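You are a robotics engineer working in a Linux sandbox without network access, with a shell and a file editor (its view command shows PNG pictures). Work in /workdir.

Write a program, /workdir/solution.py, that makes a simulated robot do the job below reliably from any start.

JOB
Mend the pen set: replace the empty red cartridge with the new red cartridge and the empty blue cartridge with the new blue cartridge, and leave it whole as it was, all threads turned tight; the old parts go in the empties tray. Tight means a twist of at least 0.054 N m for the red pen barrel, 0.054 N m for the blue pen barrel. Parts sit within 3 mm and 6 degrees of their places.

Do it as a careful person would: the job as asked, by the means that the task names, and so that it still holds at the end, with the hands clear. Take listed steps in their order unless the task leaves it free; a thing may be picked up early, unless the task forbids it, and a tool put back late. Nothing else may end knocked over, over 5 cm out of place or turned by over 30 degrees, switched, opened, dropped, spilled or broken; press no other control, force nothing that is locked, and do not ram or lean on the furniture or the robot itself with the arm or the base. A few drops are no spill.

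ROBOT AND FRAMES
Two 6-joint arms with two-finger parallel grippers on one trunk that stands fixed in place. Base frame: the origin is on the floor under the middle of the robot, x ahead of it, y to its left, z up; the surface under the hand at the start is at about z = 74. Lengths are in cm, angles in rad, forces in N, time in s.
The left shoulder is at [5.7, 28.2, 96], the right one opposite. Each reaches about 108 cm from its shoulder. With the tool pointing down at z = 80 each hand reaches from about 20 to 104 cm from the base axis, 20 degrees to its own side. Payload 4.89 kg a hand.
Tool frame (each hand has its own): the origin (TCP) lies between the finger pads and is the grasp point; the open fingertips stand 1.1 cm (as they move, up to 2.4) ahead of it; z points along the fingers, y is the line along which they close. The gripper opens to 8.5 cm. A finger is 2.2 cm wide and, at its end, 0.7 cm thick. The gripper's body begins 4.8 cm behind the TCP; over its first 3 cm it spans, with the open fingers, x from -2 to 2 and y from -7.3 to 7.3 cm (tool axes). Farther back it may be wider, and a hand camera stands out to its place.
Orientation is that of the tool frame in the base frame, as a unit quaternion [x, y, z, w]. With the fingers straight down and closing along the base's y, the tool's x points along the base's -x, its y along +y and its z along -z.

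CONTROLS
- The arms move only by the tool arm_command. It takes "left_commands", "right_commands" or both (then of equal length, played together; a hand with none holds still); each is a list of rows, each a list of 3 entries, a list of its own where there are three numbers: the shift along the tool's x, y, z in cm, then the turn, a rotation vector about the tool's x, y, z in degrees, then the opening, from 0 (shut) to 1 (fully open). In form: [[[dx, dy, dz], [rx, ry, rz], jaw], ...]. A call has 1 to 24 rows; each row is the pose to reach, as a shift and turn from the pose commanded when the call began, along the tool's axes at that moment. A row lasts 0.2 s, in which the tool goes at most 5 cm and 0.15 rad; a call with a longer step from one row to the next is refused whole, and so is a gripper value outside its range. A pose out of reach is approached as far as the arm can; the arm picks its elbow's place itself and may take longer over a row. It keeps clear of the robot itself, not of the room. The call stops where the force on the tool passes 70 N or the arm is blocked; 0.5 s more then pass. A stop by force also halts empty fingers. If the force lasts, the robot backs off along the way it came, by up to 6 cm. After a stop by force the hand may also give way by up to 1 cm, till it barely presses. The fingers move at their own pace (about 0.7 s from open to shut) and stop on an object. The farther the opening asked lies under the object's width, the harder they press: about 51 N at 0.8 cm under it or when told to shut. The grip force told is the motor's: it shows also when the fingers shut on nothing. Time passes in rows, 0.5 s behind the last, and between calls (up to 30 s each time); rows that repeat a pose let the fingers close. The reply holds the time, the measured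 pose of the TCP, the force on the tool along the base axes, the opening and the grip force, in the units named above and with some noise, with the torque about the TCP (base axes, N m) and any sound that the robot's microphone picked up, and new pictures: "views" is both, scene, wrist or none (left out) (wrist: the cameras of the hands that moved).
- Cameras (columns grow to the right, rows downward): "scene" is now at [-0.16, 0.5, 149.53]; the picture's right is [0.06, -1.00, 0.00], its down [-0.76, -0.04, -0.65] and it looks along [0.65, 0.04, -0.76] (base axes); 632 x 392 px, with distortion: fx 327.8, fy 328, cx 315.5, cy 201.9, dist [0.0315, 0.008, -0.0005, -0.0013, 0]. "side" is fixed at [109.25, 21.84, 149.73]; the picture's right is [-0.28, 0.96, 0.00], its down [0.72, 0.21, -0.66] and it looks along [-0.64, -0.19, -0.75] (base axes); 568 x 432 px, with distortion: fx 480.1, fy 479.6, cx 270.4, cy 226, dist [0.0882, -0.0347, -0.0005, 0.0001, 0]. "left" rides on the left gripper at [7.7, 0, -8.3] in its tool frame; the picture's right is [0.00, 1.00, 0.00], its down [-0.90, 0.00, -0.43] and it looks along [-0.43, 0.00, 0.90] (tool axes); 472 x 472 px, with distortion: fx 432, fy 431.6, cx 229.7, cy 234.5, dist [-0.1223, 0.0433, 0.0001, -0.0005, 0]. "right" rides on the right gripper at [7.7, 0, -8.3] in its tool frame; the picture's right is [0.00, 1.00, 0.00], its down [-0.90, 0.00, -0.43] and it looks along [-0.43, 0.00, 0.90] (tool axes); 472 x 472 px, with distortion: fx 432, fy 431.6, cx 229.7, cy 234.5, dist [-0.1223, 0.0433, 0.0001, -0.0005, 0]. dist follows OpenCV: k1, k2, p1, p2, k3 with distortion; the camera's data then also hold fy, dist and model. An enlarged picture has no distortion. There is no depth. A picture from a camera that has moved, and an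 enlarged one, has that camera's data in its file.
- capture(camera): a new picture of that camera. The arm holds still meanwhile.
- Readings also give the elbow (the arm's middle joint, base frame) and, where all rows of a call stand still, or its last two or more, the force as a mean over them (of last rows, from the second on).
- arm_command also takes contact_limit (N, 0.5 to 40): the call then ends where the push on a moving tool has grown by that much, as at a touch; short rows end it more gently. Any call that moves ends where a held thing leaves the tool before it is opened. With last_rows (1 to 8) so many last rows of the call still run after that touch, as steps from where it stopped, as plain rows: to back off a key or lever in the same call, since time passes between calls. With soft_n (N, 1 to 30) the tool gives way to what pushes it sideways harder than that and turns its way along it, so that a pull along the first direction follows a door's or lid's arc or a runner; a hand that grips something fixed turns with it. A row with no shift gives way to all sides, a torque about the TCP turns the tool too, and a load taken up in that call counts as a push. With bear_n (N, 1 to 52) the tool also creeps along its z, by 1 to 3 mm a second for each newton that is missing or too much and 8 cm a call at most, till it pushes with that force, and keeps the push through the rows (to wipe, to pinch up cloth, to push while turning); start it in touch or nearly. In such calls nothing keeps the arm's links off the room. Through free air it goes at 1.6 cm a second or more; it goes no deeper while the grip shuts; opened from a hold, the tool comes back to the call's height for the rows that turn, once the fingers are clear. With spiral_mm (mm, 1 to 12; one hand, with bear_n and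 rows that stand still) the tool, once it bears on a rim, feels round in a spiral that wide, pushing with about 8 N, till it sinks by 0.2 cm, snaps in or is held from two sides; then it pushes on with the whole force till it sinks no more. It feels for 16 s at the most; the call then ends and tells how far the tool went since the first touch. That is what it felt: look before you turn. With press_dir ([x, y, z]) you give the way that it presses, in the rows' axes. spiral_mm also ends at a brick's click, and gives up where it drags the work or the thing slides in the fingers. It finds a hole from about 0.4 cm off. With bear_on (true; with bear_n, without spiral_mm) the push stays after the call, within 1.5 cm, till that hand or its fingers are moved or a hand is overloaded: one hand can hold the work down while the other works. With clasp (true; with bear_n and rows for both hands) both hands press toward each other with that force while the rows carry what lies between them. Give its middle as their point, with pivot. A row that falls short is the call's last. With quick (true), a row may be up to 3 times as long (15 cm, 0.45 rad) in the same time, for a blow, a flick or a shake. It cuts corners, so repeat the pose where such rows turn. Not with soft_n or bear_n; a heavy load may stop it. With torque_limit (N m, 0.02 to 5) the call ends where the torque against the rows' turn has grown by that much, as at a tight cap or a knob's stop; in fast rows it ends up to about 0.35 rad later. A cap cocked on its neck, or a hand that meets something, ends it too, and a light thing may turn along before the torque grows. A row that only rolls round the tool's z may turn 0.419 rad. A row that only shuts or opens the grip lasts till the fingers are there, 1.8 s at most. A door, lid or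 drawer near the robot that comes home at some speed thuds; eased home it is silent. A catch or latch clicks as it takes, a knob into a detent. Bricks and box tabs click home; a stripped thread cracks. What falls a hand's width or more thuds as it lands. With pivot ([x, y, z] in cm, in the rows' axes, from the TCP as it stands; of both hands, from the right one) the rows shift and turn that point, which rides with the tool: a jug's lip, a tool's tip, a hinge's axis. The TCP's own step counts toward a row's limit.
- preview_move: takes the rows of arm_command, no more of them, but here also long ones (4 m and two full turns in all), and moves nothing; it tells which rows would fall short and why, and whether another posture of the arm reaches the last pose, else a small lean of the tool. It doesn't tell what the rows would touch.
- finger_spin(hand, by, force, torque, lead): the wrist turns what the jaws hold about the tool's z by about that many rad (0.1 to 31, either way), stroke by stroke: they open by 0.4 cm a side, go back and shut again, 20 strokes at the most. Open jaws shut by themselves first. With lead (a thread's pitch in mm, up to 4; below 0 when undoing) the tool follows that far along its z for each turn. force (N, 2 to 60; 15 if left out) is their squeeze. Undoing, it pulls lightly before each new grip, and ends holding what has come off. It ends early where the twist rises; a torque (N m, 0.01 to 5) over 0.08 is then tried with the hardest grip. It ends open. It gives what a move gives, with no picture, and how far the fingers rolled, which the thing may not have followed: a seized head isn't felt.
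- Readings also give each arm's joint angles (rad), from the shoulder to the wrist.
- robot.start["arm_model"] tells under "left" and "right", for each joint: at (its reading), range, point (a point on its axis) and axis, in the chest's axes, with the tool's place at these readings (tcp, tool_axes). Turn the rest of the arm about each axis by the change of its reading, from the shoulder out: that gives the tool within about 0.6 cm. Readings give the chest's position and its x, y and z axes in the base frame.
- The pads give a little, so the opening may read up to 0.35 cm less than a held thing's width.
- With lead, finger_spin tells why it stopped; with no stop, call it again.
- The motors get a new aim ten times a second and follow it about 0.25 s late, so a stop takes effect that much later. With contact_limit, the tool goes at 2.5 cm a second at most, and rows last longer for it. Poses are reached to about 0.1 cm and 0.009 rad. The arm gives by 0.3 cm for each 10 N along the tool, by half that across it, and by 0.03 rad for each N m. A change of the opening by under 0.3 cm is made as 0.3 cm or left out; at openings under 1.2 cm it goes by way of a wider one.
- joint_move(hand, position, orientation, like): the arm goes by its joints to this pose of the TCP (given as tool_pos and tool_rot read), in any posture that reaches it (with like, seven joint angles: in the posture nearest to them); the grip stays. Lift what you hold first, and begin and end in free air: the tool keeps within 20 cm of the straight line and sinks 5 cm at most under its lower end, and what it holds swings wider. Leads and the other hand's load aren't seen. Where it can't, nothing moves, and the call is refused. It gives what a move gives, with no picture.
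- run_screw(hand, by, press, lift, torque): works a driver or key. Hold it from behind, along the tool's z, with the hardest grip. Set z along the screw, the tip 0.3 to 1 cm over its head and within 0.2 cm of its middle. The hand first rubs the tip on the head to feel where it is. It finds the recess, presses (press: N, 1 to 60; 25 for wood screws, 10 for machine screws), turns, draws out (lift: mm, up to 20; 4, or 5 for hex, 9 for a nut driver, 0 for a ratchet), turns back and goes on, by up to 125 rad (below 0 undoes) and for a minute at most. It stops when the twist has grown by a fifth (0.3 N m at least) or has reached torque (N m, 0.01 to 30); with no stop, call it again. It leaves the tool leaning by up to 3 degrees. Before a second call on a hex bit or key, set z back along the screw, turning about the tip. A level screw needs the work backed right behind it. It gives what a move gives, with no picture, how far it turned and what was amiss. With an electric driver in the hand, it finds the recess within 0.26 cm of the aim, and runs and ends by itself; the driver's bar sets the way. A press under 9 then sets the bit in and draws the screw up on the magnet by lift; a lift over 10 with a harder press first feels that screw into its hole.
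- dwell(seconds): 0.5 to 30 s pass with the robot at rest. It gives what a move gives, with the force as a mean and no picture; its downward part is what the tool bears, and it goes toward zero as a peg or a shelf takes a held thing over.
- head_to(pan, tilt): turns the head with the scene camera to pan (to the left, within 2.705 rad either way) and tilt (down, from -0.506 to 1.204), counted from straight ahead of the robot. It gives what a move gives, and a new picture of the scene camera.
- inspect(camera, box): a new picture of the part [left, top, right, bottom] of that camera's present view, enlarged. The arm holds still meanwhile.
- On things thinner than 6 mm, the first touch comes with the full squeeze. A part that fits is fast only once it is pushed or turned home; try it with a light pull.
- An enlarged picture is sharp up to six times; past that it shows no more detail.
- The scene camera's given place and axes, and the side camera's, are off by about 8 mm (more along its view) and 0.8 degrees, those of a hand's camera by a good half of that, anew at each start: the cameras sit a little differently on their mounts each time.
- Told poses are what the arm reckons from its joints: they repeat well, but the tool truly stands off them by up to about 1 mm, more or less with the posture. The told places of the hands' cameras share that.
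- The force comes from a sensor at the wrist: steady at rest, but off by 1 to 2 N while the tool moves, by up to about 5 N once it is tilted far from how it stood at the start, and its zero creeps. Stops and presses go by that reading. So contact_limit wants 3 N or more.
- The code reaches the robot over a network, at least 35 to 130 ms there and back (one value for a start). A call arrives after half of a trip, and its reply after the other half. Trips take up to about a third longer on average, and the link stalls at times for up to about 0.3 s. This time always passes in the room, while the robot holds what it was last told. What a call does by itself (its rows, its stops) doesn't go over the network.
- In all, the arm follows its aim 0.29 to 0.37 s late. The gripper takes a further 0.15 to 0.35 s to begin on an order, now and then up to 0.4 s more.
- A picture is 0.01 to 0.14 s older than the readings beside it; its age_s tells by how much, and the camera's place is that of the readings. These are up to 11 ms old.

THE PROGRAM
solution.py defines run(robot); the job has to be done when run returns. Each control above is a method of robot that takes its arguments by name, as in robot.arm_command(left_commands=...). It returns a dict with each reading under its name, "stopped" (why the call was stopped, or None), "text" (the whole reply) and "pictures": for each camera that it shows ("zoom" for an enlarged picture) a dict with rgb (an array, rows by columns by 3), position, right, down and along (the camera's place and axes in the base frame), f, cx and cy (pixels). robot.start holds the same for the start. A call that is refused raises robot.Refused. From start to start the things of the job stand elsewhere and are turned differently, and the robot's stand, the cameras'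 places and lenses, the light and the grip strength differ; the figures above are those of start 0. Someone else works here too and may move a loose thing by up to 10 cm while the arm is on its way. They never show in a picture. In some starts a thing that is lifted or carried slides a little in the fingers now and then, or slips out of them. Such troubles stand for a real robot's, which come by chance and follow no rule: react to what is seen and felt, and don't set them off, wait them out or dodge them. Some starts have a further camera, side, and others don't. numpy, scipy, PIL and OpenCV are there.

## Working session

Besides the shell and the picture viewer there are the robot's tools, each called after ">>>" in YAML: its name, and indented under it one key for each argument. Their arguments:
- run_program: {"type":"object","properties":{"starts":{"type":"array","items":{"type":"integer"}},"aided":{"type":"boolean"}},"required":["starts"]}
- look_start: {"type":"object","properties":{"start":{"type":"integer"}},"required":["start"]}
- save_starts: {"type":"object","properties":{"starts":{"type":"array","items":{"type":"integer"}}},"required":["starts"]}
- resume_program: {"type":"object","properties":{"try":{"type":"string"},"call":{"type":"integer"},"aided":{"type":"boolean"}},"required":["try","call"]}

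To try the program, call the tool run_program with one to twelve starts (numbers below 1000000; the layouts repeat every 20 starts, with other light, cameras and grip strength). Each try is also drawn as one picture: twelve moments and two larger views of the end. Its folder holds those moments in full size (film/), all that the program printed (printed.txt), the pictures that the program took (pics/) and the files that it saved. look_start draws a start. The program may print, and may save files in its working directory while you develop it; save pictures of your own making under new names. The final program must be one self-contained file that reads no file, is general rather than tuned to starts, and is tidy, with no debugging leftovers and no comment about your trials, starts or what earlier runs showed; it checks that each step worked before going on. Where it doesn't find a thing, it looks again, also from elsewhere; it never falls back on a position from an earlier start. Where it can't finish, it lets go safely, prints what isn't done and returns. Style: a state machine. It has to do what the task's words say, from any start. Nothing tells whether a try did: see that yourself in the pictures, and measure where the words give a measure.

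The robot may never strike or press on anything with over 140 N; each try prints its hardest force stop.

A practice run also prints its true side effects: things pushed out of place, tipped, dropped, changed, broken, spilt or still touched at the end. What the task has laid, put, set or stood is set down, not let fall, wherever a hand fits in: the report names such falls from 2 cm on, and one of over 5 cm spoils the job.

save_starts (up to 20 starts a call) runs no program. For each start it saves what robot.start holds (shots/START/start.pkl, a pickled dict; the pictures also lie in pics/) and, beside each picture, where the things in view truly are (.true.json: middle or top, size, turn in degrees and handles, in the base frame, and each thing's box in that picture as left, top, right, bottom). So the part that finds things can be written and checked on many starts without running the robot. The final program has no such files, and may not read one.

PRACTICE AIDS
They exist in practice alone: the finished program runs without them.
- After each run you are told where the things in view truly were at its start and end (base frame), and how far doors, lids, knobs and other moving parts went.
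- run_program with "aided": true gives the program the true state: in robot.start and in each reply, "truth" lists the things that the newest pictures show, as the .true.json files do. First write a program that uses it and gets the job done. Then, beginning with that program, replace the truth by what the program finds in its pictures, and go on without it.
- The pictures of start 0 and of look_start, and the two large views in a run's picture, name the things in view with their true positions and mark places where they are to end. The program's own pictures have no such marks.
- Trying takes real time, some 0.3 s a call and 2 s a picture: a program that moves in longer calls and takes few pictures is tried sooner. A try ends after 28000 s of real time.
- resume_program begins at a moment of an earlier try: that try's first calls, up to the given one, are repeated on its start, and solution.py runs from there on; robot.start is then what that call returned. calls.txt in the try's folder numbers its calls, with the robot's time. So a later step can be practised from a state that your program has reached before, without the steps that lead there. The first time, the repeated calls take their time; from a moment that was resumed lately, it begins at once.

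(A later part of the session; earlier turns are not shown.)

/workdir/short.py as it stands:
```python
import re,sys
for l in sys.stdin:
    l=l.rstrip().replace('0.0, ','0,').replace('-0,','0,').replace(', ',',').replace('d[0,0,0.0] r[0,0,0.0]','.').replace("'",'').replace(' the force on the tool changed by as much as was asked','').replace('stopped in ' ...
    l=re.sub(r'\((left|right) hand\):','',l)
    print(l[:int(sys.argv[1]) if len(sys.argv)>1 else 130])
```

```bash
cd /workdir; cat src/f_find.py; awk '/== SET_DOWN blue barrel \(call 419/,/== RECOVER blue barrel \(call 463/' runs/031_start2013/log.txt | python3 short.py 220 | head -70
```

```text
# ---------------------------------------------------------------- a part that got away

def ink_map(view, bench, part):
    """Where a picture has a part's colour, outside the known things; an empty's band is faint."""
    full = 0.2 if part is part.pen.empty else 0.4
    shown = ramp(ink(view.image, part.pen.colour), 0.04, full).astype(np.float32)
    for ends, radius in bench.alike(part):
        width = 2 * (radius + 0.25) * view.focal[0] / max(view.rays(ends)[:, 2].min(), 1.0)
        pixels = np.clip(view.project(ends), -1e4, 1e4).astype(int).tolist()
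        cv2.line(shown, *pixels, 0.0, int(width) + 1)
    return shown


def resemblance(view, inks, part, middles, axes, slack):
    """How well a picture shows the part with each of these middles and axes: by the contrast
    within slack across its outline, and by having the ink's colour only where it should."""
    sight = unit(middles - view.position)
    across = unit(np.cross(axes, sight))
    front = np.cross(axes, across)
    receding = np.sum(axes * sight, 1, keepdims=True)
    frame = np.stack([axes, across, front, front * np.sign(receding), np.cross(sight, across)], 1)

    def spots(rows):
        return middles[:, None] + (np.array(rows) - (part.length / 2, 0, 0, 0, 0)) @ frame

    def inkiness(points):
        return np.nan_to_num(view.sample(points, inks)).mean(1)

    def radius(station):
        return np.interp(station, *part.profile)

    outline = [((s, side * radius(s), 0, 0, 0), (0, side, 0, 0, 0))
               for s, side in product(part.length * np.linspace(0.04, 0.96, 10), (1, -1))]
    outline += [((s, radius(s) * np.sin(a), 0, way * radius(s) * np.cos(a), 0),
                 (0, 0.5 * np.sin(a), 0, 0, way))
                for (s, way), a in product(((0.0, -1), (part.length, 1)), (-0.6, 0.0, 0.6))]
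    edge, normal = np.swapaxes(outline, 0, 1)
    inner, outer = spots(edge - slack * normal), spots(edge + slack * normal)
    within, without = view.sample(inner), view.sample(outer)
    contrast = np.linalg.norm(within - without, axis=-1) / (0.15 * (within + without).mean(-1) + 15)
    side = spots([(s, radius(s) * np.sin(a), radius(s) * np.cos(a), 0, 0)
                  for s, a in product(np.linspace(*part.coloured, 5), (-0.5, 0.5))])
    fit = np.nan_to_num(np.tanh(contrast)).mean(1) + inkiness(side) - inkiness(outer)
    if part is part.pen.empty:
        body = np.abs(edge[:, 0] - np.mean(part.coloured)) > 0.7
        return fit - 2 * inkiness(inner[:, body]) - tinted(within[:, body]).mean(1)
    cap = spots([(part.length, *(0.5 * radius(part.length) * heading(a)), 0, 0) for a in range(6)])
    return fit + np.clip(-receding[:, 0], 0, 1) * (inkiness(cap) - inkiness(side)) / 2


def first_guesses(views, maps, bench, part, around, reach, rng):
    """Middles and axes: at random through where the views agree on the ink's colour, and
    upright on all the ground nearby and on the part's pen."""
    heights = np.arange(TABLE, NECK_TOP + part.length, 0.3)
    columns = square_grid(around, reach, reach / 60).reshape(-1, 1, 2)
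    cells = at_height(np.repeat(columns, len(heights), 1), heights)
    agreed = sum(np.sqrt(np.nan_to_num(view.sample(cells, cv2.blur(inks, (3, 3)))).clip(0))
                 for view, inks in zip(views, maps)).ravel()
    best = np.argsort(-agreed)[:1500]
    odds = np.exp(3 * agreed[best])
    seeds = cells.reshape(-1, 3)[rng.choice(best, 8000, p=odds / odds.sum())]
    axes = unit(rng.normal(size=seeds.shape) * (1.0, 1.0, 0.6))
    middles = seeds + (part.length / 2 - rng.uniform(*part.coloured, (len(seeds), 1))) * axes
    xy = square_grid(around, min(reach / 2, 10.0), 0.5 * part.radius).reshape(-1, 2)
    feet = np.vstack([at_height(xy, bench.ground(xy)),
                      np.r_[bench.stand.point(part.pen.socket), part.perch]])
    up = np.tile([0.0, 0.0, 1.0], (len(feet), 1))
    return np.vstack([middles, feet + part.length / 2 * up]), np.vstack([axes, up])


def at_rest(bench, part, middles, axes):
    """Whether a part so placed would rest on something, and not stand in it."""
    spine = middles[:, None] + part.length * np.linspace(-0.5, 0.5, 5)[:, None] * axes[:, None]
    xy, z = spine[..., :2], spine[..., 2]
    off_pen = np.min([np.linalg.norm(xy - bench.stand.point(pen.socket), axis=-1)
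                      for pen in bench.pens], 0)
    touching = ((z < bench.ground(xy, 0.8, leaflet=False) + part.radius + 0.4).any(1)
                | (off_pen < 0.6).all(1))
    sunk = ((z < bench.ground(xy, -0.8, leaflet=False) - 0.3) & ~bench.holder.covers(xy)
            | (z < CARTRIDGE_SEAT - 0.3) & (off_pen < 0.9))
    return touching & ~sunk.any(1)


def find_part(views, bench, part, around, reach, mistaken=()):
    """The foot and top of a part that lies, leans or stands within reach of a place but at none
    of the mistaken ones, and how well they fit. The best guesses are varied ever more finely."""
    rng = np.random.default_rng(0)
    maps = [ink_map(view, bench, part) for view in views]
    middles, axes = first_guesses(views, maps, bench, part, around, reach, rng)
    for slack in np.geomspace(0.7 * part.radius, 0.06, 12):
        fit = np.mean([resemblance(view, inks, part, middles, axes, slack)
                       for view, inks in zip(views, maps)], 0) * at_rest(bench, part, middles, axes)
        for place in mistaken:
            fit *= np.linalg.norm(middles - place, axis=1) > 1.5
        best = np.argsort(-fit)[:60]
        ends = middles[best[0]] + np.outer([-0.5, 0.5], axes[best[0]]) * part.length
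        middles, axes = (np.repeat(values[best], 25, 0) for values in (middles, axes))
        nudges = slack * rng.random((len(axes), 1)) * rng.normal(size=(3, *axes.shape))
        middles = middles + 0.7 * nudges[0] + 1.5 * nudges[2, :, :1] * axes
        axes = unit(axes + 1.5 * nudges[1] / part.length) * rng.choice([1, 1, -1], (len(axes), 1))
    level = bench.ground(ends.mean(0)[:2], -0.2, leaflet=False) + part.radius
    if abs(ends[:, 2].mean() - level) < 0.3 and np.ptp(ends[:, 2]) < 1.0:
        ends[:, 2] = level
    return ends, fit.max()


def side_grasps(arm, part, ends, shares):
    """Stances across a part, at these shares of its length; if it is to be stood up, those
    that lean toward its top come first."""
    axis = unit(ends[1] - ends[0])
    slope = np.arccos(axis[2])
    ways = [bearing(axis)] if abs(axis[2]) < 0.98 else np.radians(np.arange(0, 360, 30))
    opening = 2 * part.radius + PLAY
    for tip in (0.0 if part is part.pen.empty else min(slope, 0.8), *GRASP_TIPS):
        askew = slope - tip
        depth = FINGER_HALF_WIDTH * abs(np.cos(askew)) + abs(np.sin(askew))
        for share, bite, way, turn in product(shares, (1.5, 0.65, 0.25), ways, (0, np.pi)):
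            over = np.r_[-axis[2] * heading(way), np.sin(slope)]
            pad = (ends[0] + share * part.length * axis
                   + np.copysign(max(depth - bite, 0), np.sin(askew)) * over)
            pose = arm.unwound(Pose(pad[:2], pad[2], way + turn, tip * heading(way)))
            yield Stance(arm, opening, pose.backed(fingertip(opening) - 1.0))


def end_grasps(arm, part, ends):
    """Stances that take a lying part from end to end, as beside a wall."""
    axis, middle, opening = unit(ends[1] - ends[0]), ends.mean(0), part.length + PLAY
    if abs(axis[2]) > 0.25:
        return
    for tip, aside, turn in product(GRASP_TIPS, (0.0, 0.5, -0.5, 0.95, -0.95), (1, -1)):
        pose = arm.unwound(tipped(middle[:2], middle[2], bearing(axis) + turn * np.pi / 2, tip))
        shift = pose.rotation.apply([aside, 0.0, 0.5 * part.radius - fingertip(opening)])
        yield Stance(arm, opening, pose.shifted(shift))


def grasps(arm, part, ends):
    """Stances round a part that lies or leans, the surest first."""
    yield from side_grasps(arm, part, ends, (0.55, 0.8, 0.3))
    yield from end_grasps(arm, part, ends)
    yield from side_grasps(arm, part, ends, (0.95, 0.15))


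== SET_DOWN blue barrel (call 419,t 760,real 889)
   CHOICE 0/180 open 8.3 at [ 54.9 -14.4  76.6] yaw 0.00 lean [0. 0.]
  #420 t761 L n3 d[-2.91,0,-11.38] r[0,0,0.0]  -> [78.34,1.96,89.09] F[0.3,-0.9,-0.6] Tz0.02 w7.28/52
  #421 t763 L n8 d[23.45,-15.21,-5.99] r[0,14.0,3.0]  -> [54.92,-14.35,89.16] F[0.9,-0.6,-1.0] Tz-0.01 w7.28/52
  #422 t765 L n3 d[0,0,9.75] r[0,0,-0.0]  -> [54.91,-14.37,79.46] F[0.6,-0.7,0.8] Tz0.01 w5.93/2 thud STOP row 3  the held thing left the tool; the commanded pose is now the measured one
!! Setback the blue barrel slid in the fingers
== SET_DOWN blue barrel (call 422,t 765,real 897)
   CHOICE 0/180 open 8.3 at [ 54.9 -14.4  76.6] yaw 0.00 lean [0. 0.]
  #423 t766 L n1 d[0.06,0.01,-2.61] r[0,0,0.0]  -> [54.86,-14.32,82.08] F[0.8,-0.2,-1.3] Tz-0.03 w0.0/42
!! Setback the blue barrel slipped from the fingers
== RECOVER blue barrel (call 423,t 766,real 898)
  #424 t768 L n8 d[0,0,-10.73] r[0,0,0.0]  -> [54.83,-14.34,92.75] F[1.2,-0.6,-0.5] Tz-0.01 w0.0/43
  #425 t770 L n2 .  -> [54.83,-14.34,92.78] F[0.94,-0.72,-0.56] Tz-0.01 w8.53/0
  #426 t775 L n18 d[-1.56,2.59,-0.0] r[0,0,120.0]  -> [56.37,-11.76,92.83] F[0.4,-1.3,-0.8] Tz-0.01 w8.53/0
  #427 capture {camera: left}
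  #428 t778 L n12 d[-2.49,-2.96,-0.0] r[0,0,-80.0]  -> [52.55,-12.39,92.78] F[1.3,-0.3,-0.8] Tz0.01 w8.53/0
  #429 capture {camera: left}
  #430 t781 L n10 d[3.99,0.89,1.57] r[13.0,-23.0,-39.0]  -> [50.07,-9.16,91.27] F[1.4,-0.1,-0.5] Tz-0.05 w8.53/0
  #431 capture {camera: left}
  #432 t784 L n10 d[-2.47,-7.11,1.64] r[-25.0,9.0,-39.0]  -> [52.53,-16.25,92.75] F[0.8,-0.1,-0.5] Tz-0.01 w8.53/0
  #433 capture {camera: left}
  #434 t787 L n12 d[-2.49,-2.96,-0.0] r[0,0,-80.0]  -> [56.41,-16.9,92.8] F[0.9,-0.7,-0.3] Tz-0.01 w8.53/0
  #435 capture {camera: left}
   FIND blue barrel reach 15.0 fit 1.60 mid [ 54.66 -13.95  75.58] slope 90 way -90 (1s) TRUE ([54.7,-14.0,75.6],93,435)
  #436 t794 L n24 d[-3.31,-1.74,0.0] r[0,0,160.0]  -> [56.23,-13.24,92.77] F[1.5,-0.8,-1.1] Tz0.0 w8.53/0
  #437 t797 L n12 d[1.27,1.37,0.0] r[0,0,80.0]  -> [56.17,-11.37,92.75] F[1.0,-0.8,-0.7] Tz0.0 w8.53/0
  #438 capture {camera: left}
  #439 inspect {camera: left,box: [156,129,309,282]}
  #440 t800 L n12 d[-2.49,-2.96,0.0] r[0,0,-80.0]  -> [52.3,-11.97,92.79] F[1.3,-0.5,-0.7] Tz0.01 w8.53/0
  #441 capture {camera: left}
  #442 inspect {camera: left,box: [156,130,309,283]}
  #443 t803 L n10 d[3.99,0.88,1.57] r[13.0,-23.0,-39.0]  -> [49.87,-8.76,91.2] F[1.0,0,-0.5] Tz-0.03 w8.53/0
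  #444 capture {camera: left}
  #445 inspect {camera: left,box: [160,78,322,239]}
  #446 t806 L n10 d[-2.48,-7.1,1.64] r[-25.0,9.0,-39.0]  -> [52.33,-15.85,92.79] F[1.3,-0.3,-0.3] Tz0.0 w8.53/0
  #447 capture {camera: left}
  #448 inspect {camera: left,box: [157,130,310,283]}
  #449 t809 L n12 d[-2.49,-2.96,-0.0] r[0,0,-80.0]  -> [56.16,-16.51,92.78] F[1.0,0,-0.9] Tz0.01 w8.53/0
  #450 capture {camera: left}
  #451 inspect {camera: left,box: [157,129,310,282]}
   FIND blue barrel reach 5.0 fit 1.75 mid [ 54.65 -13.93  75.58] slope 90 way -90 (1s) TRUE ([54.7,-14.0,75.6],93,451)
  #452 t812 R n1 d[-0.01,0.09,0.0] r[0,0,-0.0]  -> [51.2,-44.02,105.81] F[-0.3,0.2,0.1] Tz-0.02 w2.83/0
   CHOICE 20/310 open 2.5 at [ 54.7 -14.3  77.3] yaw -1.57 lean [ 0. -0.]
  #453 t814 L n2 .  -> [56.15,-16.52,92.78] F[0.92,-0.06,-0.71] Tz0.01 w2.52/0
  #454 t819 L n24 d[-2.09,0.14,9.88] r[0,0,163.0]  -> [54.95,-14.76,82.92] F[0.6,-1.4,-0.7] Tz0.03 w2.52/0
  #455 t821 L n7 d[0.6,0.14,2.88] r[0,0,47.0]  -> [54.63,-14.32,80.06] F[0.6,-1.1,-0.6] Tz0.01 w2.52/0
  #456 t825 L n11 d[0,0,3.08] r[0,0,0.0] {contact_limit: 4.0} -> [54.63,-14.32,77.15] F[0.8,-0.3,-0.1] Tz0.02 w2.52/0  STOP row 11 ; the commanded pose now l
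  #457 t826 L n1 d[0,0,-0.12] r[0,0,0.0]  -> [54.63,-14.31,77.27] F[0.9,-0.6,-1.0] Tz0.02 w2.52/0
  #458 t827 L n2 .  -> [54.63,-14.31,77.27] F[0.91,-0.76,-0.7] Tz0.01 w1.51/53
  #459 t829 L n3 d[-0.01,0,-2.0] r[0,0,0.0]  -> [54.63,-14.31,79.23] F[0.4,0,-1.6] Tz-0.01 w1.51/52
== SET_DOWN blue barrel (call 459,t 829,real 949)
   CHOICE 1/180 open 2.5 at [ 54.7 -14.5  77.4] yaw -0.52 lean [ 0. -0.]
  #460 t831 L n9 d[-0.19,0.07,-0.91] r[0,0,-60.0]  -> [54.67,-14.46,80.21] F[0.9,-0.5,-1.1] Tz-0.01 w1.51/52
  #461 t835 L n24 d[0,0,4.71] r[0,0,-0.0] {contact_limit: 4.0} -> [54.73,-14.5,77.26] F[0.9,-1.1,-0.2] Tz0.02 w1.51/52  STOP row 18 ; the commanded pose now l
  #462 t837 L n2 .  -> [54.73,-14.5,77.26] F[0.82,-1.02,-0.71] Tz0.03 w2.47/0
  #463 t840 L n11 d[0.04,0.02,-15.54] r[0,0,0.0]  -> [54.67,-14.48,92.72] F[1.0,-1.2,-0.7] Tz-0.03 w2.47/0
== RECOVER blue barrel (call 463,t 840,real 960)
```

```bash
cd /workdir; cat t_grasp.py; cat build.sh; cat /tmp/ed.py; grep INK runs/031*/log.txt | python3 short.py 160 | head -80
```

```text
import sys,time
from t_find import *
class Fake:
    def __init__(s,n): s.start=pickle.load(open(f'shots/{n}/start.pkl','rb'))
def one(i):
    d=D[i]; b,part=bench_of(d); n=int(d['run'].split('start')[1])%20
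    job=Job(Fake(n)); job.bench=b
    for k in b.blocks:
        t=d['T'].get(k.name)
        if t: k.put(t['centre'][:2],np.radians(t['yaw']))
    b.holes={h for h in HOLES if any(np.linalg.norm(b.holder.point(h)-t['centre'][:2])<0.8 and t['name']!=tname(part.name) for t in d['T'].values() if 'cartridge' in t['name'])} if os.environ.get('HOLES') else b.holes
    ends=K[i].copy(); t0=time.time()
    level = b.ground(ends.mean(0)[:2], -0.2, leaflet=False) + part.radius
    if abs(ends[:, 2].mean() - level) < 0.3 and np.ptp(ends[:, 2]) < 1.0: ends[:, 2] = level
    ax=unit(ends[1]-ends[0]); on=[k.name for k in b.blocks if k.covers(ends.mean(0)[:2])] or ['mat' if b.mat.covers(ends.mean(0)[:2]) else 'table']
    txt='%2d %-4s %-10s slope %3.0f z %.1f on %-8s spot %s'%(i,d['run'][9:],d['name'][:10],np.degrees(np.arccos(ax[2])),ends[:,2].mean(),on[0][-8:],np.round(b.mat.spot(ends.mean(0)[:2])))
    if ax[2]>0.98: return txt+' upright'
    arm=job.best_arm(ends.mean(0)[:2],job.destination(part))
    for p in d['wide'][:4]: fit_outline(View(p['pic'],d['mount']),b.mat)
    b0=b; b=b.widened(part,ends)
    G=[[g] for g in grasps(arm,part,ends)]; sp=np.linspace(*ends[:,:2],9)
    c=b.roomiest(G,sp)
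    if c is None: return txt+' NO GRASP'
    _,o,p=c[0]; m=max(m for m in (1,.6,.3,.1) if b.headroom(hand_shape(o),p,m,sp)>=0)
    txt+=' | #%d open %.1f lean %.2f yaw %.1f margin %.1f (%.1fs)'%([g is c for g in G].index(True),o,np.hypot(*p.lean),p.yaw,m,time.time()-t0)
    b=b0; arm.load=part; arm.span=o-PLAY; arm.ends=p.rotation.inv().apply(ends-p.position); 
    job.use=lambda a:a; job.locate=lambda *a,**k:None; out=[]
    arm.readings[arm.name+'_tool_pos']=p.position
    job.let_down=lambda ch: out.append(b.roomiest(ch)); t0=time.time()
    (job.discard if part is part.pen.empty else job.set_down)(part)
    if out[0] is None: return txt+' NO PUT'
    q=out[0][0].pose
    return txt+' put %s lean %.2f up %.2f (%.1fs)'%(np.round(b.mat.spot(q.xy)),np.hypot(*q.lean),q.rotation.apply(unit(arm.ends[1]-arm.ends[0]))[2],time.time()-t0)
if __name__=='__main__':
    idx=[i for i in K if len(sys.argv)<2 or sys.argv[1] in D[i]['name'] or str(i) in sys.argv[1:]]
    with Pool(2) as p:
        for t in p.map(one,sorted(idx)): print(t)
#!/bin/bash
# ./build.sh            -> final solution.py
# ./build.sh dev [hook] -> with logging harness (and a hook file)
cd /workdir
cat src/[a-z]_*.py > solution.py
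if [ "$1" = dev ]; then echo "CFG = {}" >> solution.py; [ -n "$2" ] && cat "$2" >> solution.py; cat dev.py >> solution.py; fi
python3 -m py_compile solution.py && wc -l solution.py
def sub(f,a,b,n=1):
    p='/workdir/src/'+f; s=open(p).read(); assert s.count(a)==n,(f,a,s.count(a)); open(p,'w').write(s.replace(a,b))
runs/031_start2003/log.txt:   INK red r0.66 z79.8 0.61
runs/031_start2003/log.txt:   INK red r0.66 z85.8 -0.17
runs/031_start2003/log.txt:   INK red r0.22 z77.1 -0.20
runs/031_start2003/log.txt:   INK red r0.22 z77.1 0.74
runs/031_start2003/log.txt:   INK red r0.22 z77.1 -0.19
runs/031_start2003/log.txt:   INK red r0.22 z77.1 -0.00
runs/031_start2003/log.txt:   INK red r0.22 z77.1 0.10
runs/031_start2003/log.txt:   INK red r0.22 z77.1 -0.67
runs/031_start2003/log.txt:   INK red r0.46 z79.2 0.76
runs/031_start2003/log.txt:   INK blue r0.66 z79.8 0.31
runs/031_start2003/log.txt:   INK blue r0.66 z85.8 -0.16
runs/031_start2003/log.txt:   INK blue r0.22 z77.1 -0.77
runs/031_start2003/log.txt:   INK blue r0.22 z77.1 -0.71
runs/031_start2003/log.txt:   INK blue r0.22 z77.1 -0.11
runs/031_start2003/log.txt:   INK blue r0.22 z77.1 0.44
runs/031_start2003/log.txt:   INK blue r0.22 z77.1 -0.64
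runs/031_start2003/log.txt:   INK blue r0.46 z79.2 0.46
runs/031_start2004/log.txt:   INK red r0.66 z79.8 -0.05
runs/031_start2004/log.txt:   INK red r0.66 z85.8 0.46
runs/031_start2004/log.txt:   INK red r0.66 z79.8 0.58
runs/031_start2004/log.txt:   INK red r0.66 z85.8 -0.04
runs/031_start2004/log.txt:   INK red r0.22 z77.1 -0.17
runs/031_start2004/log.txt:   INK red r0.22 z77.1 0.78
runs/031_start2004/log.txt:   INK red r0.22 z77.1 -0.16
runs/031_start2004/log.txt:   INK red r0.22 z77.1 0.09
runs/031_start2004/log.txt:   INK red r0.22 z77.1 0.14
runs/031_start2004/log.txt:   INK red r0.22 z77.1 -0.58
runs/031_start2004/log.txt:   INK red r0.46 z79.2 0.78
runs/031_start2004/log.txt:   INK blue r0.66 z79.8 0.45
runs/031_start2004/log.txt:   INK blue r0.66 z85.8 -0.19
runs/031_start2004/log.txt:   INK blue r0.22 z77.1 -0.93
runs/031_start2004/log.txt:   INK blue r0.22 z77.1 -0.86
runs/031_start2004/log.txt:   INK blue r0.22 z77.1 -0.22
runs/031_start2004/log.txt:   INK blue r0.22 z77.1 0.46
runs/031_start2004/log.txt:   INK blue r0.22 z77.1 -0.78
runs/031_start2004/log.txt:   INK blue r0.46 z79.2 0.46
runs/031_start2010/log.txt:   INK red r0.66 z79.8 0.56
runs/031_start2010/log.txt:   INK red r0.66 z85.8 -0.14
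runs/031_start2010/log.txt:   INK red r0.22 z77.1 -0.19
runs/031_start2010/log.txt:   INK red r0.22 z77.1 0.76
runs/031_start2010/log.txt:   INK red r0.22 z77.1 -0.18
runs/031_start2010/log.txt:   INK red r0.22 z77.1 0.05
runs/031_start2010/log.txt:   INK red r0.22 z77.1 0.12
runs/031_start2010/log.txt:   INK red r0.22 z77.1 -0.55
runs/031_start2010/log.txt:   INK red r0.46 z79.2 0.75
runs/031_start2010/log.txt:   INK blue r0.66 z79.8 -0.48
runs/031_start2010/log.txt:   INK blue r0.66 z85.8 0.41
runs/031_start2010/log.txt:   INK blue r0.66 z79.8 0.40
runs/031_start2010/log.txt:   INK blue r0.66 z85.8 -0.32
runs/031_start2010/log.txt:   INK blue r0.22 z77.1 -0.97
runs/031_start2010/log.txt:   INK blue r0.22 z77.1 -0.85
runs/031_start2010/log.txt:   INK blue r0.22 z77.1 -0.41
runs/031_start2010/log.txt:   INK blue r0.22 z77.1 0.43
runs/031_start2010/log.txt:   INK blue r0.22 z77.1 -0.83
runs/031_start2010/log.txt:   INK blue r0.46 z79.2 0.42
runs/031_start2012/log.txt:   INK red r0.66 z79.8 0.61
runs/031_start2012/log.txt:   INK red r0.66 z85.8 -0.07
runs/031_start2012/log.txt:   INK red r0.22 z77.1 -0.19
runs/031_start2012/log.txt:   INK red r0.22 z77.1 0.76
runs/031_start2012/log.txt:   INK red r0.22 z77.1 -0.18
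runs/031_start2012/log.txt:   INK red r0.22 z77.1 0.03
runs/031_start2012/log.txt:   INK red r0.22 z77.1 0.10
runs/031_start2012/log.txt:   INK red r0.22 z77.1 -0.50
runs/031_start2012/log.txt:   INK red r0.46 z79.2 0.79
runs/031_start2012/log.txt:   INK blue r0.66 z79.8 0.32
runs/031_start2012/log.txt:   INK blue r0.66 z85.8 -0.10
runs/031_start2012/log.txt:   INK blue r0.22 z77.1 -0.75
runs/031_start2012/log.txt:   INK blue r0.22 z77.1 -0.72
runs/031_start2012/log.txt:   INK blue r0.22 z77.1 -0.06
runs/031_start2012/log.txt:   INK blue r0.22 z77.1 0.47
runs/031_start2012/log.txt:   INK blue r0.22 z77.1 -0.73
runs/031_start2013/log.txt:   INK red r0.66 z79.8 0.47
runs/031_start2013/log.txt:   INK red r0.66 z85.8 -0.05
runs/031_start2013/log.txt:   INK red r0.22 z77.1 -0.17
runs/031_start2013/log.txt:   INK red r0.22 z77.1 0.74
runs/031_start2013/log.txt:   INK red r0.22 z77.1 -0.16
runs/031_start2013/log.txt:   INK red r0.22 z77.1 0.10
runs/031_start2013/log.txt:   INK red r0.22 z77.1 0.07
runs/031_start2013/log.txt:   INK red r0.22 z77.1 -0.42
runs/031_start2013/log.txt:   INK red r0.46 z79.2 0.79
```

```bash
cd /workdir; sed -n 1,40p t_find.py; cat t_pull.py | head -40; ls shots | head -80 | tr '\n' ' '; nproc
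```

```text
import sys,time,cv2
from ds import *
import solution as S
from solution import *
from multiprocessing import Pool
def bench_of(d):
    b=Bench(); B={k.name:k for k in (b.mat,)+b.blocks}
    for n,(c,y) in d['state']['blocks'].items(): B[n].centre,B[n].yaw=c,y
    for p in b.parts:
        pl,base,spot,foot,ls=d['state']['parts'][p.name]; p.put(Place[pl],B.get(base),spot,foot); p.last_seen=ls
    return b,next(p for p in b.parts if p.name==d['name'])
def draw(v,part,ends,col):
    im=v.image.astype(np.uint8).copy(); a=unit(ends[1]-ends[0]); ac=unit(np.cross(a,ends.mean(0)-v.position))
    s,r=map(np.array,part.profile)
    P=np.vstack([ends[0]+s[:,None]*a+r[:,None]*ac,(ends[0]+s[:,None]*a-r[:,None]*ac)[::-1]])
    cv2.polylines(im,[np.round(v.project(P)*16).astype(np.int32)],True,col,1,cv2.LINE_AA,4)
    cv2.circle(im,tuple(v.project(ends[0]).astype(int).tolist()),4,col,-1)
    return im
def one(i):
    d=D[i]; b,part=bench_of(d); t=d['truth']; t0=time.time()
    W=[View(p['pic'],d['mount']) for p in d['wide']]; Z=[View(p['pic'],d['mount']) for p in d['zoom']]
    for v in W:
        for k in b.blocks: fit_outline(v,k)
    extra=[(K[j],0.8 if 'barrel' in o['name'] else 0.4) for j,o in enumerate(D[:i]) if o['run']==d['run'] and d['run'][:3]=='021' and j in K and part.pen.colour in o['name']]; al=b.alike; b.alike=lambda p: al(p)+extra
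    e,s=find_part(W,b,part,part.last_seen,15.0); t1=time.time()-t0
    tilt=lambda e:np.degrees(np.arccos(unit(e[1]-e[0])[2])); yaw=lambda e:np.degrees(bearing(e[1]-e[0]))
    txt='%2d %-7s %-10s t%3d | wide %.2f err %4.2f tilt %3.0f'%(i,d['run'][4:].replace('start','s'),d['name'][:10],t['tilt'],s,np.linalg.norm(e.mean(0)-t['centre']),tilt(e))
    im=draw(W[1],part,e,(255,255,0))
    if len(Z)>=3:
        c=np.array(t['centre'][:2])+0.3
        e2,s2=find_part(Z,b,part,c,5.0); e=e if 1 else e2
        txt+=' | zoom %.2f err %.1f,%.1f tilt %3.0f%s'%(s2,np.linalg.norm((e2.mean(0)-t['centre'])[:2]),e2.mean(0)[2]-t['centre'][2],tilt(e2),' FLIP'*int((e2[1]-e2[0])@(e[1]-e[0])<0))
        im=draw(Z[1],part,e2,(255,255,0))
    return txt,im,(e2 if len(Z)>=3 else e)
D=load(os.environ.get('PAT','runs/021_*'))
KF='v/known_%s.pkl'%os.environ.get('PAT','runs/021_*')[5:8]; K=pickle.load(open(KF,'rb')) if os.path.exists(KF) else {}
if __name__=='__main__':
    idx=[i for i,d in enumerate(D) if d['truth'] and (len(sys.argv)<2 or sys.argv[1] in d['name'] or str(i) in sys.argv[1:])]
    cv2.setNumThreads(1)
    with Pool(os.cpu_count()) as p: R=p.map(one,idx)
import pickle,json,glob,numpy as np,sys
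src=''.join(open(f).read() for f in sorted(glob.glob('src/[a-z]_*.py')))
import types; S=types.ModuleType('S'); sys.modules['S']=S; exec(src,S.__dict__)
class R: pass
class Got(Exception): pass
for n in range(20):
    r=R(); r.start=pickle.load(open(f'shots/{n}/start.pkl','rb'))
    T={}
    for f in glob.glob(f'shots/{n}/**/*.true.json',recursive=True):
        d=json.load(open(f)); d=d if isinstance(d,list) else d.get('things',d)
        for t in d:
            if 'centre' in t: T[t['name']]=t
    out=[]
    for k in (0,1):
        job=S.Job(r); b=job.bench
        for blk,name in ((b.mat,'teal work mat'),(b.stand,'pen stand'),(b.holder,'cartridge holder'),(b.tray,'empties tray'),(b.rest,'barrel rest')):
            blk.put(T[name]['centre'][:2],np.radians(T[name]['yaw']))
        b.stand.yaw=np.radians(T['pen stand']['yaw']+180)
        pen=b.pens[k]; peg=max(S.PEGS,key=lambda p:np.linalg.norm(b.rest.point(p)-b.stand.centre))
        pen.barrel.put(S.Place.STORED,b.rest,np.array(peg),S.REST_TOP)
        job.locate=lambda *a,**k:None; job.use=lambda a:a
        def ch(choices,spare=None):
            c=b.roomiest(choices,spare)
            if c is None: out.append('NONE'); raise Got
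            m=max([mm for mm in (1.0,.6,.3,.1) if all(b.headroom(S.hand_shape(o),p,mm,spare)>=0 for _,o,p in c)])
            out.append(f"{c[1].arm.name[0]} #{[x is c for x in choices].index(True)} way {c[1].pose.yaw:.2f} m{m} roll {max(abs(a.posture(p)[1]) for a,_,p in c[1:]):.2f} st {c[1].arm.posture(c[1].pose.at(S.HIGHEST_CARRY))[0]:.2f}"); raise Got
        b.choose=ch
        try: job.pull(pen.empty)
        except Got: pass
    print(n,' | '.join(out))
0 1 10 11 12 13 14 15 16 17 18 19 2 3 4 5 6 7 8 9 2
```

```bash
cd /workdir; cat src/b_vision.py
```

```text
# ---------------------------------------------------------------- pictures

class View:
    """A picture with its camera; mount corrects the camera's told place and turn."""

    def __init__(self, picture, mount=np.zeros(6)):
        self.image = picture["rgb"].astype(np.float32)
        axes = np.array([picture["right"], picture["down"], picture["along"]], float).T
        self.told_axes = Rotation.from_matrix(axes).as_matrix()
        self.told_position = np.array(picture["position"], float)
        self.focal = np.array([picture["f"], picture.get("fy", picture["f"])])
        self.middle = np.array([picture["cx"], picture["cy"]])
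        self.distortion = np.array(picture.get("dist", np.zeros(5)), float)
        self.remount(mount)

    def remount(self, mount):
        self.position = self.told_position + self.told_axes @ mount[:3]
        self.axes = self.told_axes @ Rotation.from_rotvec(mount[3:]).as_matrix()

    def rays(self, points):
        """Directions to the points, in the camera's axes."""
        return (np.asarray(points, float) - self.position) @ self.axes

    def project(self, points):
        rays = self.rays(points)
        depth = np.maximum(rays[..., 2], 1e-3)
        x, y = rays[..., 0] / depth, rays[..., 1] / depth
        k1, k2, p1, p2, k3 = self.distortion
        r2 = np.minimum(x * x + y * y, 2.0)
        gain = 1 + r2 * (k1 + r2 * (k2 + r2 * k3))
        bent = np.stack([x * gain + 2 * p1 * x * y + p2 * (r2 + 2 * x * x),
                         y * gain + 2 * p2 * x * y + p1 * (r2 + 2 * y * y)], -1)
        return bent * self.focal + self.middle

    def sample(self, points, image=None):
        """The picture's values where a 2-D array of points shows; NaN outside it."""
        pixels = np.clip(self.project(points), -1e4, 1e4).astype(np.float32)
        return cv2.remap(self.image if image is None else image, pixels, None,
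                         cv2.INTER_LINEAR, borderValue=(np.nan,) * 4)


def at_height(xy, z):
    return np.concatenate([xy, np.broadcast_to(z, xy.shape[:-1])[..., None]], -1)


def square_grid(centre, half, step):
    offsets = step * np.arange(-round(half / step), round(half / step) + 1)
    return np.stack(np.meshgrid(offsets, offsets, indexing="ij"), -1) + centre


def teal(rgb):
    """How much a colour is the mat's, from 0 to 1."""
    r, g, b = np.moveaxis(rgb, -1, 0)
    return ramp((np.minimum(g, b) - r) / (g + 15), 0.15, 0.3) * ramp(b / (g + 5), 1.35, 1.2)


def warmth(rgb):
    return (rgb[..., 0] - rgb[..., 2]) / (rgb[..., 0] + rgb[..., 2] + 20)


def gold(rgb):
    return (rgb[..., :2].mean(-1) - rgb[..., 2]) / (rgb.mean(-1) + 20)


def tinted(rgb):
    """How far a colour is from grey, from 0 to 1."""
    return np.nan_to_num(ramp(np.ptp(rgb, axis=-1) / (rgb.mean(-1) + 15), 0.35, 0.7))


def ink(rgb, colour):
    """How purely red or blue a colour is; wood, gold and teal come out near 0."""
    r, g, b = np.moveaxis(rgb, -1, 0)
    if colour == "red":
        return (r - np.maximum(g, b) - 1.5 * np.maximum(g - b, 0)) / (r + 25)
    return (b - np.maximum(g, r) - 0.3 * np.maximum(g - r, 0)) / (b + 25)


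def strongest_edges(signal, margin):
    """For each row, the index of its steepest rise and the same to a fraction."""
    slope = gaussian_filter1d(np.nan_to_num(signal), 2.0, axis=1, order=1)
    index = margin + np.argmax(slope[:, margin:-margin], axis=1)
    before, peak, after = (slope[np.arange(len(slope)), index + k] for k in (-1, 0, 1))
    bend = np.minimum(before - 2 * peak + after, -1e-6)
    return index, index + np.clip(0.5 * (before - after) / bend, -1, 1)


def beside(samples, index, offsets):
    """The mean colour of each row at these offsets from its index."""
    return samples[np.arange(len(samples))[:, None], index[:, None] + offsets].mean(1)


# ---------------------------------------------------------------- blocks on the mat

@dataclass(eq=False)
class Block:
    """A flat, oblong thing; yaw is the heading of its long side."""
    name: str
    length: float
    width: float
    top: float
    wooden: bool = False
    on_mat: bool = True
    centre: np.ndarray = None
    yaw: float = np.pi / 2

    def put(self, centre, yaw):
        self.centre = np.array(centre, float)
        self.yaw += wrapped(yaw - self.yaw, np.pi)

    @property
    def axes(self):
        return np.array([heading(self.yaw), heading(self.yaw + np.pi / 2)])

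    def point(self, spot):
        return self.centre + np.asarray(spot, float) @ self.axes

    def spot(self, xy):
        return (xy - self.centre) @ self.axes.T

    def covers(self, xy, margin=0.0):
        half = np.array([self.length, self.width]) / 2 + margin
        return (np.abs(self.spot(xy)) <= half).all(-1)


def find_mat(view, mat):
    """Place the mat on the largest teal patch ahead of the robot, if it has its size."""
    step = 0.5
    grid = square_grid(np.array([70.0, 0.0]), 60.0, step)
    mask = (teal(np.nan_to_num(view.sample(at_height(grid, MAT_TOP)))) > 0.5) & (grid[..., 0] < 110)
    count, labels, stats, _ = cv2.connectedComponentsWithStats(mask.astype(np.uint8))
    if count < 2:
        return False
    patch = grid[labels == 1 + np.argmax(stats[1:, cv2.CC_STAT_AREA])]
    centre, sides, angle = cv2.minAreaRect(patch.astype(np.float32))
    if abs(max(sides) - mat.length) > 7 or abs(min(sides) - mat.width) > 7:
        return False
    mat.put(centre, np.radians(angle + (90 if sides[0] < sides[1] else 0)))
    return True


def match_block(view, block, around, reach, mat, others):
    """Place a block roughly: where its shape is filled with its tint and ringed by mat."""
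    step = 0.5
    grid = square_grid(around, reach + block.length / 2 + 3, step)
    rgb = view.sample(at_height(grid, (block.top + MAT_TOP) / 2))
    tint = ramp(warmth(rgb), 0.03, 0.12) if block.wooden else ramp(warmth(rgb), 0.24, 0.16)
    ground = np.nan_to_num(teal(rgb), nan=0.5).astype(np.float32)
    body = np.nan_to_num((1 - teal(rgb)) * tint, nan=0.5).astype(np.float32)
    taken = np.any([~mat.covers(grid)] + [other.covers(grid, 0.7) for other in others], 0)
    body[taken], ground[taken] = 0.0, 0.7
    cells = square_grid(np.zeros(2), block.length / 2 + 5, step)
    near = np.linalg.norm(grid - around, axis=-1) <= reach
    best = (1.4, None, None)
    for yaw in np.radians(np.arange(0, 180, 4)):
        shape = Block("", block.length, block.width, block.top, centre=np.zeros(2), yaw=yaw)
        inside = shape.covers(cells)
        ring = shape.covers(cells, 2.0) & ~shape.covers(cells, 0.5)
        score = near * sum(cv2.filter2D(image, -1, (kernel / kernel.sum()).astype(np.float32))
                           for image, kernel in ((body, inside), (ground, ring)))
        peak = np.unravel_index(np.argmax(score), score.shape)
        if score[peak] > best[0]:
            best = (score[peak], grid[peak], yaw)
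    if best[1] is not None:
        block.put(*best[1:])
    return best[1] is not None


def find_stand(view, stand, mat):
    """Place the stand roughly, by its pens; its yaw heads from the blue to the red one."""
    grid = square_grid(mat.centre, mat.length / 2, 0.5)
    grid = grid[None, mat.covers(grid, -2.5)]
    feet = []
    for colour in ("red", "blue"):
        column = np.mean([ramp(ink(np.nan_to_num(view.sample(at_height(grid, z))), colour), 0, 0.4)
                          for z in BARREL_SEAT + np.linspace(0.5, 7.0, 10)], 0)
        if column.max() < 0.4:
            return False
        feet.append(grid[column > 0.93 * column.max()].mean(0))
    if abs(np.linalg.norm(feet[0] - feet[1]) - 2 * PEN_OFFSET) > 2.5:
        return False
    stand.centre, stand.yaw = np.mean(feet, 0), bearing(feet[0] - feet[1])
    return True


def outline_edges(view, block, window):
    """Points along a block's outline, their normals, and how far out the teal begins or ends."""
    spots, normals = [], []
    half = np.array([block.length, block.width]) / 2
    for axis, sign in product((0, 1), (-1, 1)):
        for along in np.arange(0.9 - half[1 - axis], half[1 - axis] - 0.8, 0.25):
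            spots.append(np.roll([sign * half[axis], along], axis))
            normals.append(np.roll([sign, 0], axis))
    points, normals = block.point(spots), np.array(normals) @ block.axes
    side_shows = ((view.position[:2] - points) * normals).sum(1) > 0
    floor, outward = (MAT_TOP, 1) if block.on_mat else (TABLE, -1)
    height = np.where(side_shows, floor, block.top)
    step, margin = 0.03, 10
    offsets = step * np.arange(-round(window / step) - margin, round(window / step) + margin + 1)
    lines = points[:, None] + offsets[:, None] * normals[:, None]
    rgb = view.sample(at_height(lines, height[:, None]))
    index, fine = strongest_edges(outward * (teal(rgb) + (rgb @ [-2, 1, 1]) / 200), margin)
    gap = outward * np.arange(5, margin)
    found = (np.isfinite(rgb).all((1, 2)) & (teal(beside(rgb, index, gap)) > 0.7)
             & (teal(beside(rgb, index, -gap)) < 0.5))
    return points[found], normals[found], offsets[0] + step * fine[found]


def fit_outline(view, block):
    """Refine a block's place by three of its sides, or the mat's by one; False if unseen."""
    trial = replace(block)
    for window in (1.5, 0.8, 0.4):
        points, normals, offsets = outline_edges(view, trial, window)
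        if len(points) < 25:
            return False
        arms = points - trial.centre
        effect = np.c_[normals, arms[:, 0] * normals[:, 1] - arms[:, 1] * normals[:, 0],
                       np.ones(len(points))]
        fit = least_squares(lambda x: np.r_[effect @ x - offsets, x * (0.02, 0.02, 0.5, 1.5)],
                            np.zeros(4), loss="cauchy", f_scale=window / 5)
        trial.put(trial.centre + fit.x[:2], trial.yaw + fit.x[2])
    close = np.abs(fit.fun[:-4]) < 0.15
    sides = np.round(normals[close] @ trial.axes.T)
    seen = [np.sum(sides[:, axis] == sign) >= 5 for axis, sign in product((0, 1), (-1, 1))]
    if sum(seen) < (3 if block.on_mat else 1) or abs(fit.x[3]) > 0.4:
        return False
    block.put(trial.centre, trial.yaw)
    return True


# ---------------------------------------------------------------- the pens' flanges

def flange_edges(view, centre, window):
    """Rays, in the camera's axes, to where a flange's gold meets the marble."""
    step, margin = 0.02, 10
    count = round(window / step) + margin
    radii = FLANGE_RADIUS + step * np.arange(-count, count + 1)
    spokes = heading(np.linspace(0, 2 * np.pi, 90, endpoint=False)).T
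    rgb = view.sample(at_height(centre + radii[:, None] * spokes[:, None], FLANGE_TOP))
    index, fine = strongest_edges(rgb @ [-0.5, -0.5, 1], margin)
    inner, outer = beside(rgb, index, np.arange(-8, -4)), beside(rgb, index, np.arange(5, 10))
    found = (np.isfinite(rgb).all((1, 2)) & (gold(inner) > gold(outer) + 0.12)
             & (inner[:, 1] > 0.55 * inner[:, 0]) & (np.abs(gold(outer)) < 0.33)
             & (outer[:, 0] < 1.25 * outer[:, 1]) & (outer.mean(1) > 50))
    edges = centre + (radii[0] + step * fine)[:, None] * spokes
    return view.rays(at_height(edges[found], FLANGE_TOP))


def flange_misses(view, rays, centre):
    """By how much each ray passes outside a flange that stands at centre."""
    directions = rays @ view.axes.T
    slopes, start = directions[:, :2] / directions[:, 2:], view.position[:2] - centre
    nearest = -(slopes @ start) / np.maximum((slopes ** 2).sum(1), 1e-9)
    top = FLANGE_TOP - view.position[2]
    drop = np.clip(nearest, top - FLANGE_THICKNESS, top)
    return np.linalg.norm(start + slopes * drop[:, None], axis=1) - FLANGE_RADIUS


def fit_flange(view, centre):
    """The middle of the flange near centre and the rays to its edge, or None."""
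    for window in (0.35, 0.25, 0.15):
        rays = flange_edges(view, centre, window)
        if len(rays) < 25:
            return None
        fit = least_squares(lambda xy: flange_misses(view, rays, xy), centre,
                            loss="cauchy", f_scale=window / 6)
        centre = fit.x
    return (centre, rays) if np.sum(np.abs(fit.fun) < 0.05) >= 25 else None


def fit_stand(view, stand, socket):
    """Refine the stand's place by its outline, then the pen at socket by its flange."""
    outlined = fit_outline(view, stand)
    near, far = fit_flange(view, stand.point(socket)), fit_flange(view, stand.point(-socket))
    if near and far and abs(np.linalg.norm(near[0] - far[0]) - 2 * PEN_OFFSET) < 0.2:
        stand.put(stand.centre, bearing(near[0] - far[0]))
    elif not (outlined and near and np.linalg.norm(near[0] - stand.point(socket)) < 0.35):
        return outlined
    stand.put(near[0] - socket @ stand.axes, stand.yaw)
    return True


def solve_mount(sightings):
    """A hand camera's mounting error from (view, side, middle, rays) of both flanges."""
    middles = [np.mean([middle for _, s, middle, _ in sightings if s == side], 0)
               for side in (1, -1)]

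    def misses(x):
        parts = []
        for view, side, _, rays in sightings:
            view.remount(x[:6])
            parts.append(flange_misses(view, rays, x[6:8] if side > 0 else x[8:10]))
        return np.concatenate(parts)

    def priors(x):
        spacing = np.linalg.norm(x[6:8] - x[8:10]) - 2 * PEN_OFFSET
        return np.r_[x[:3] / (0.4, 0.4, 0.8), x[3:6] / 0.008, spacing / 0.005]

    x = np.r_[np.zeros(6), middles[0], middles[1]]
    weights = 1.0
    for _ in range(4):
        x = least_squares(lambda x: np.r_[misses(x) * weights / 0.08, priors(x)], x,
                          x_scale="jac", max_nfev=8).x
        errors = np.abs(misses(x))
        weights = 1 / np.hypot(1, errors / max(0.03, 3 * np.median(errors)))
    return x[:6], np.median(errors)
```

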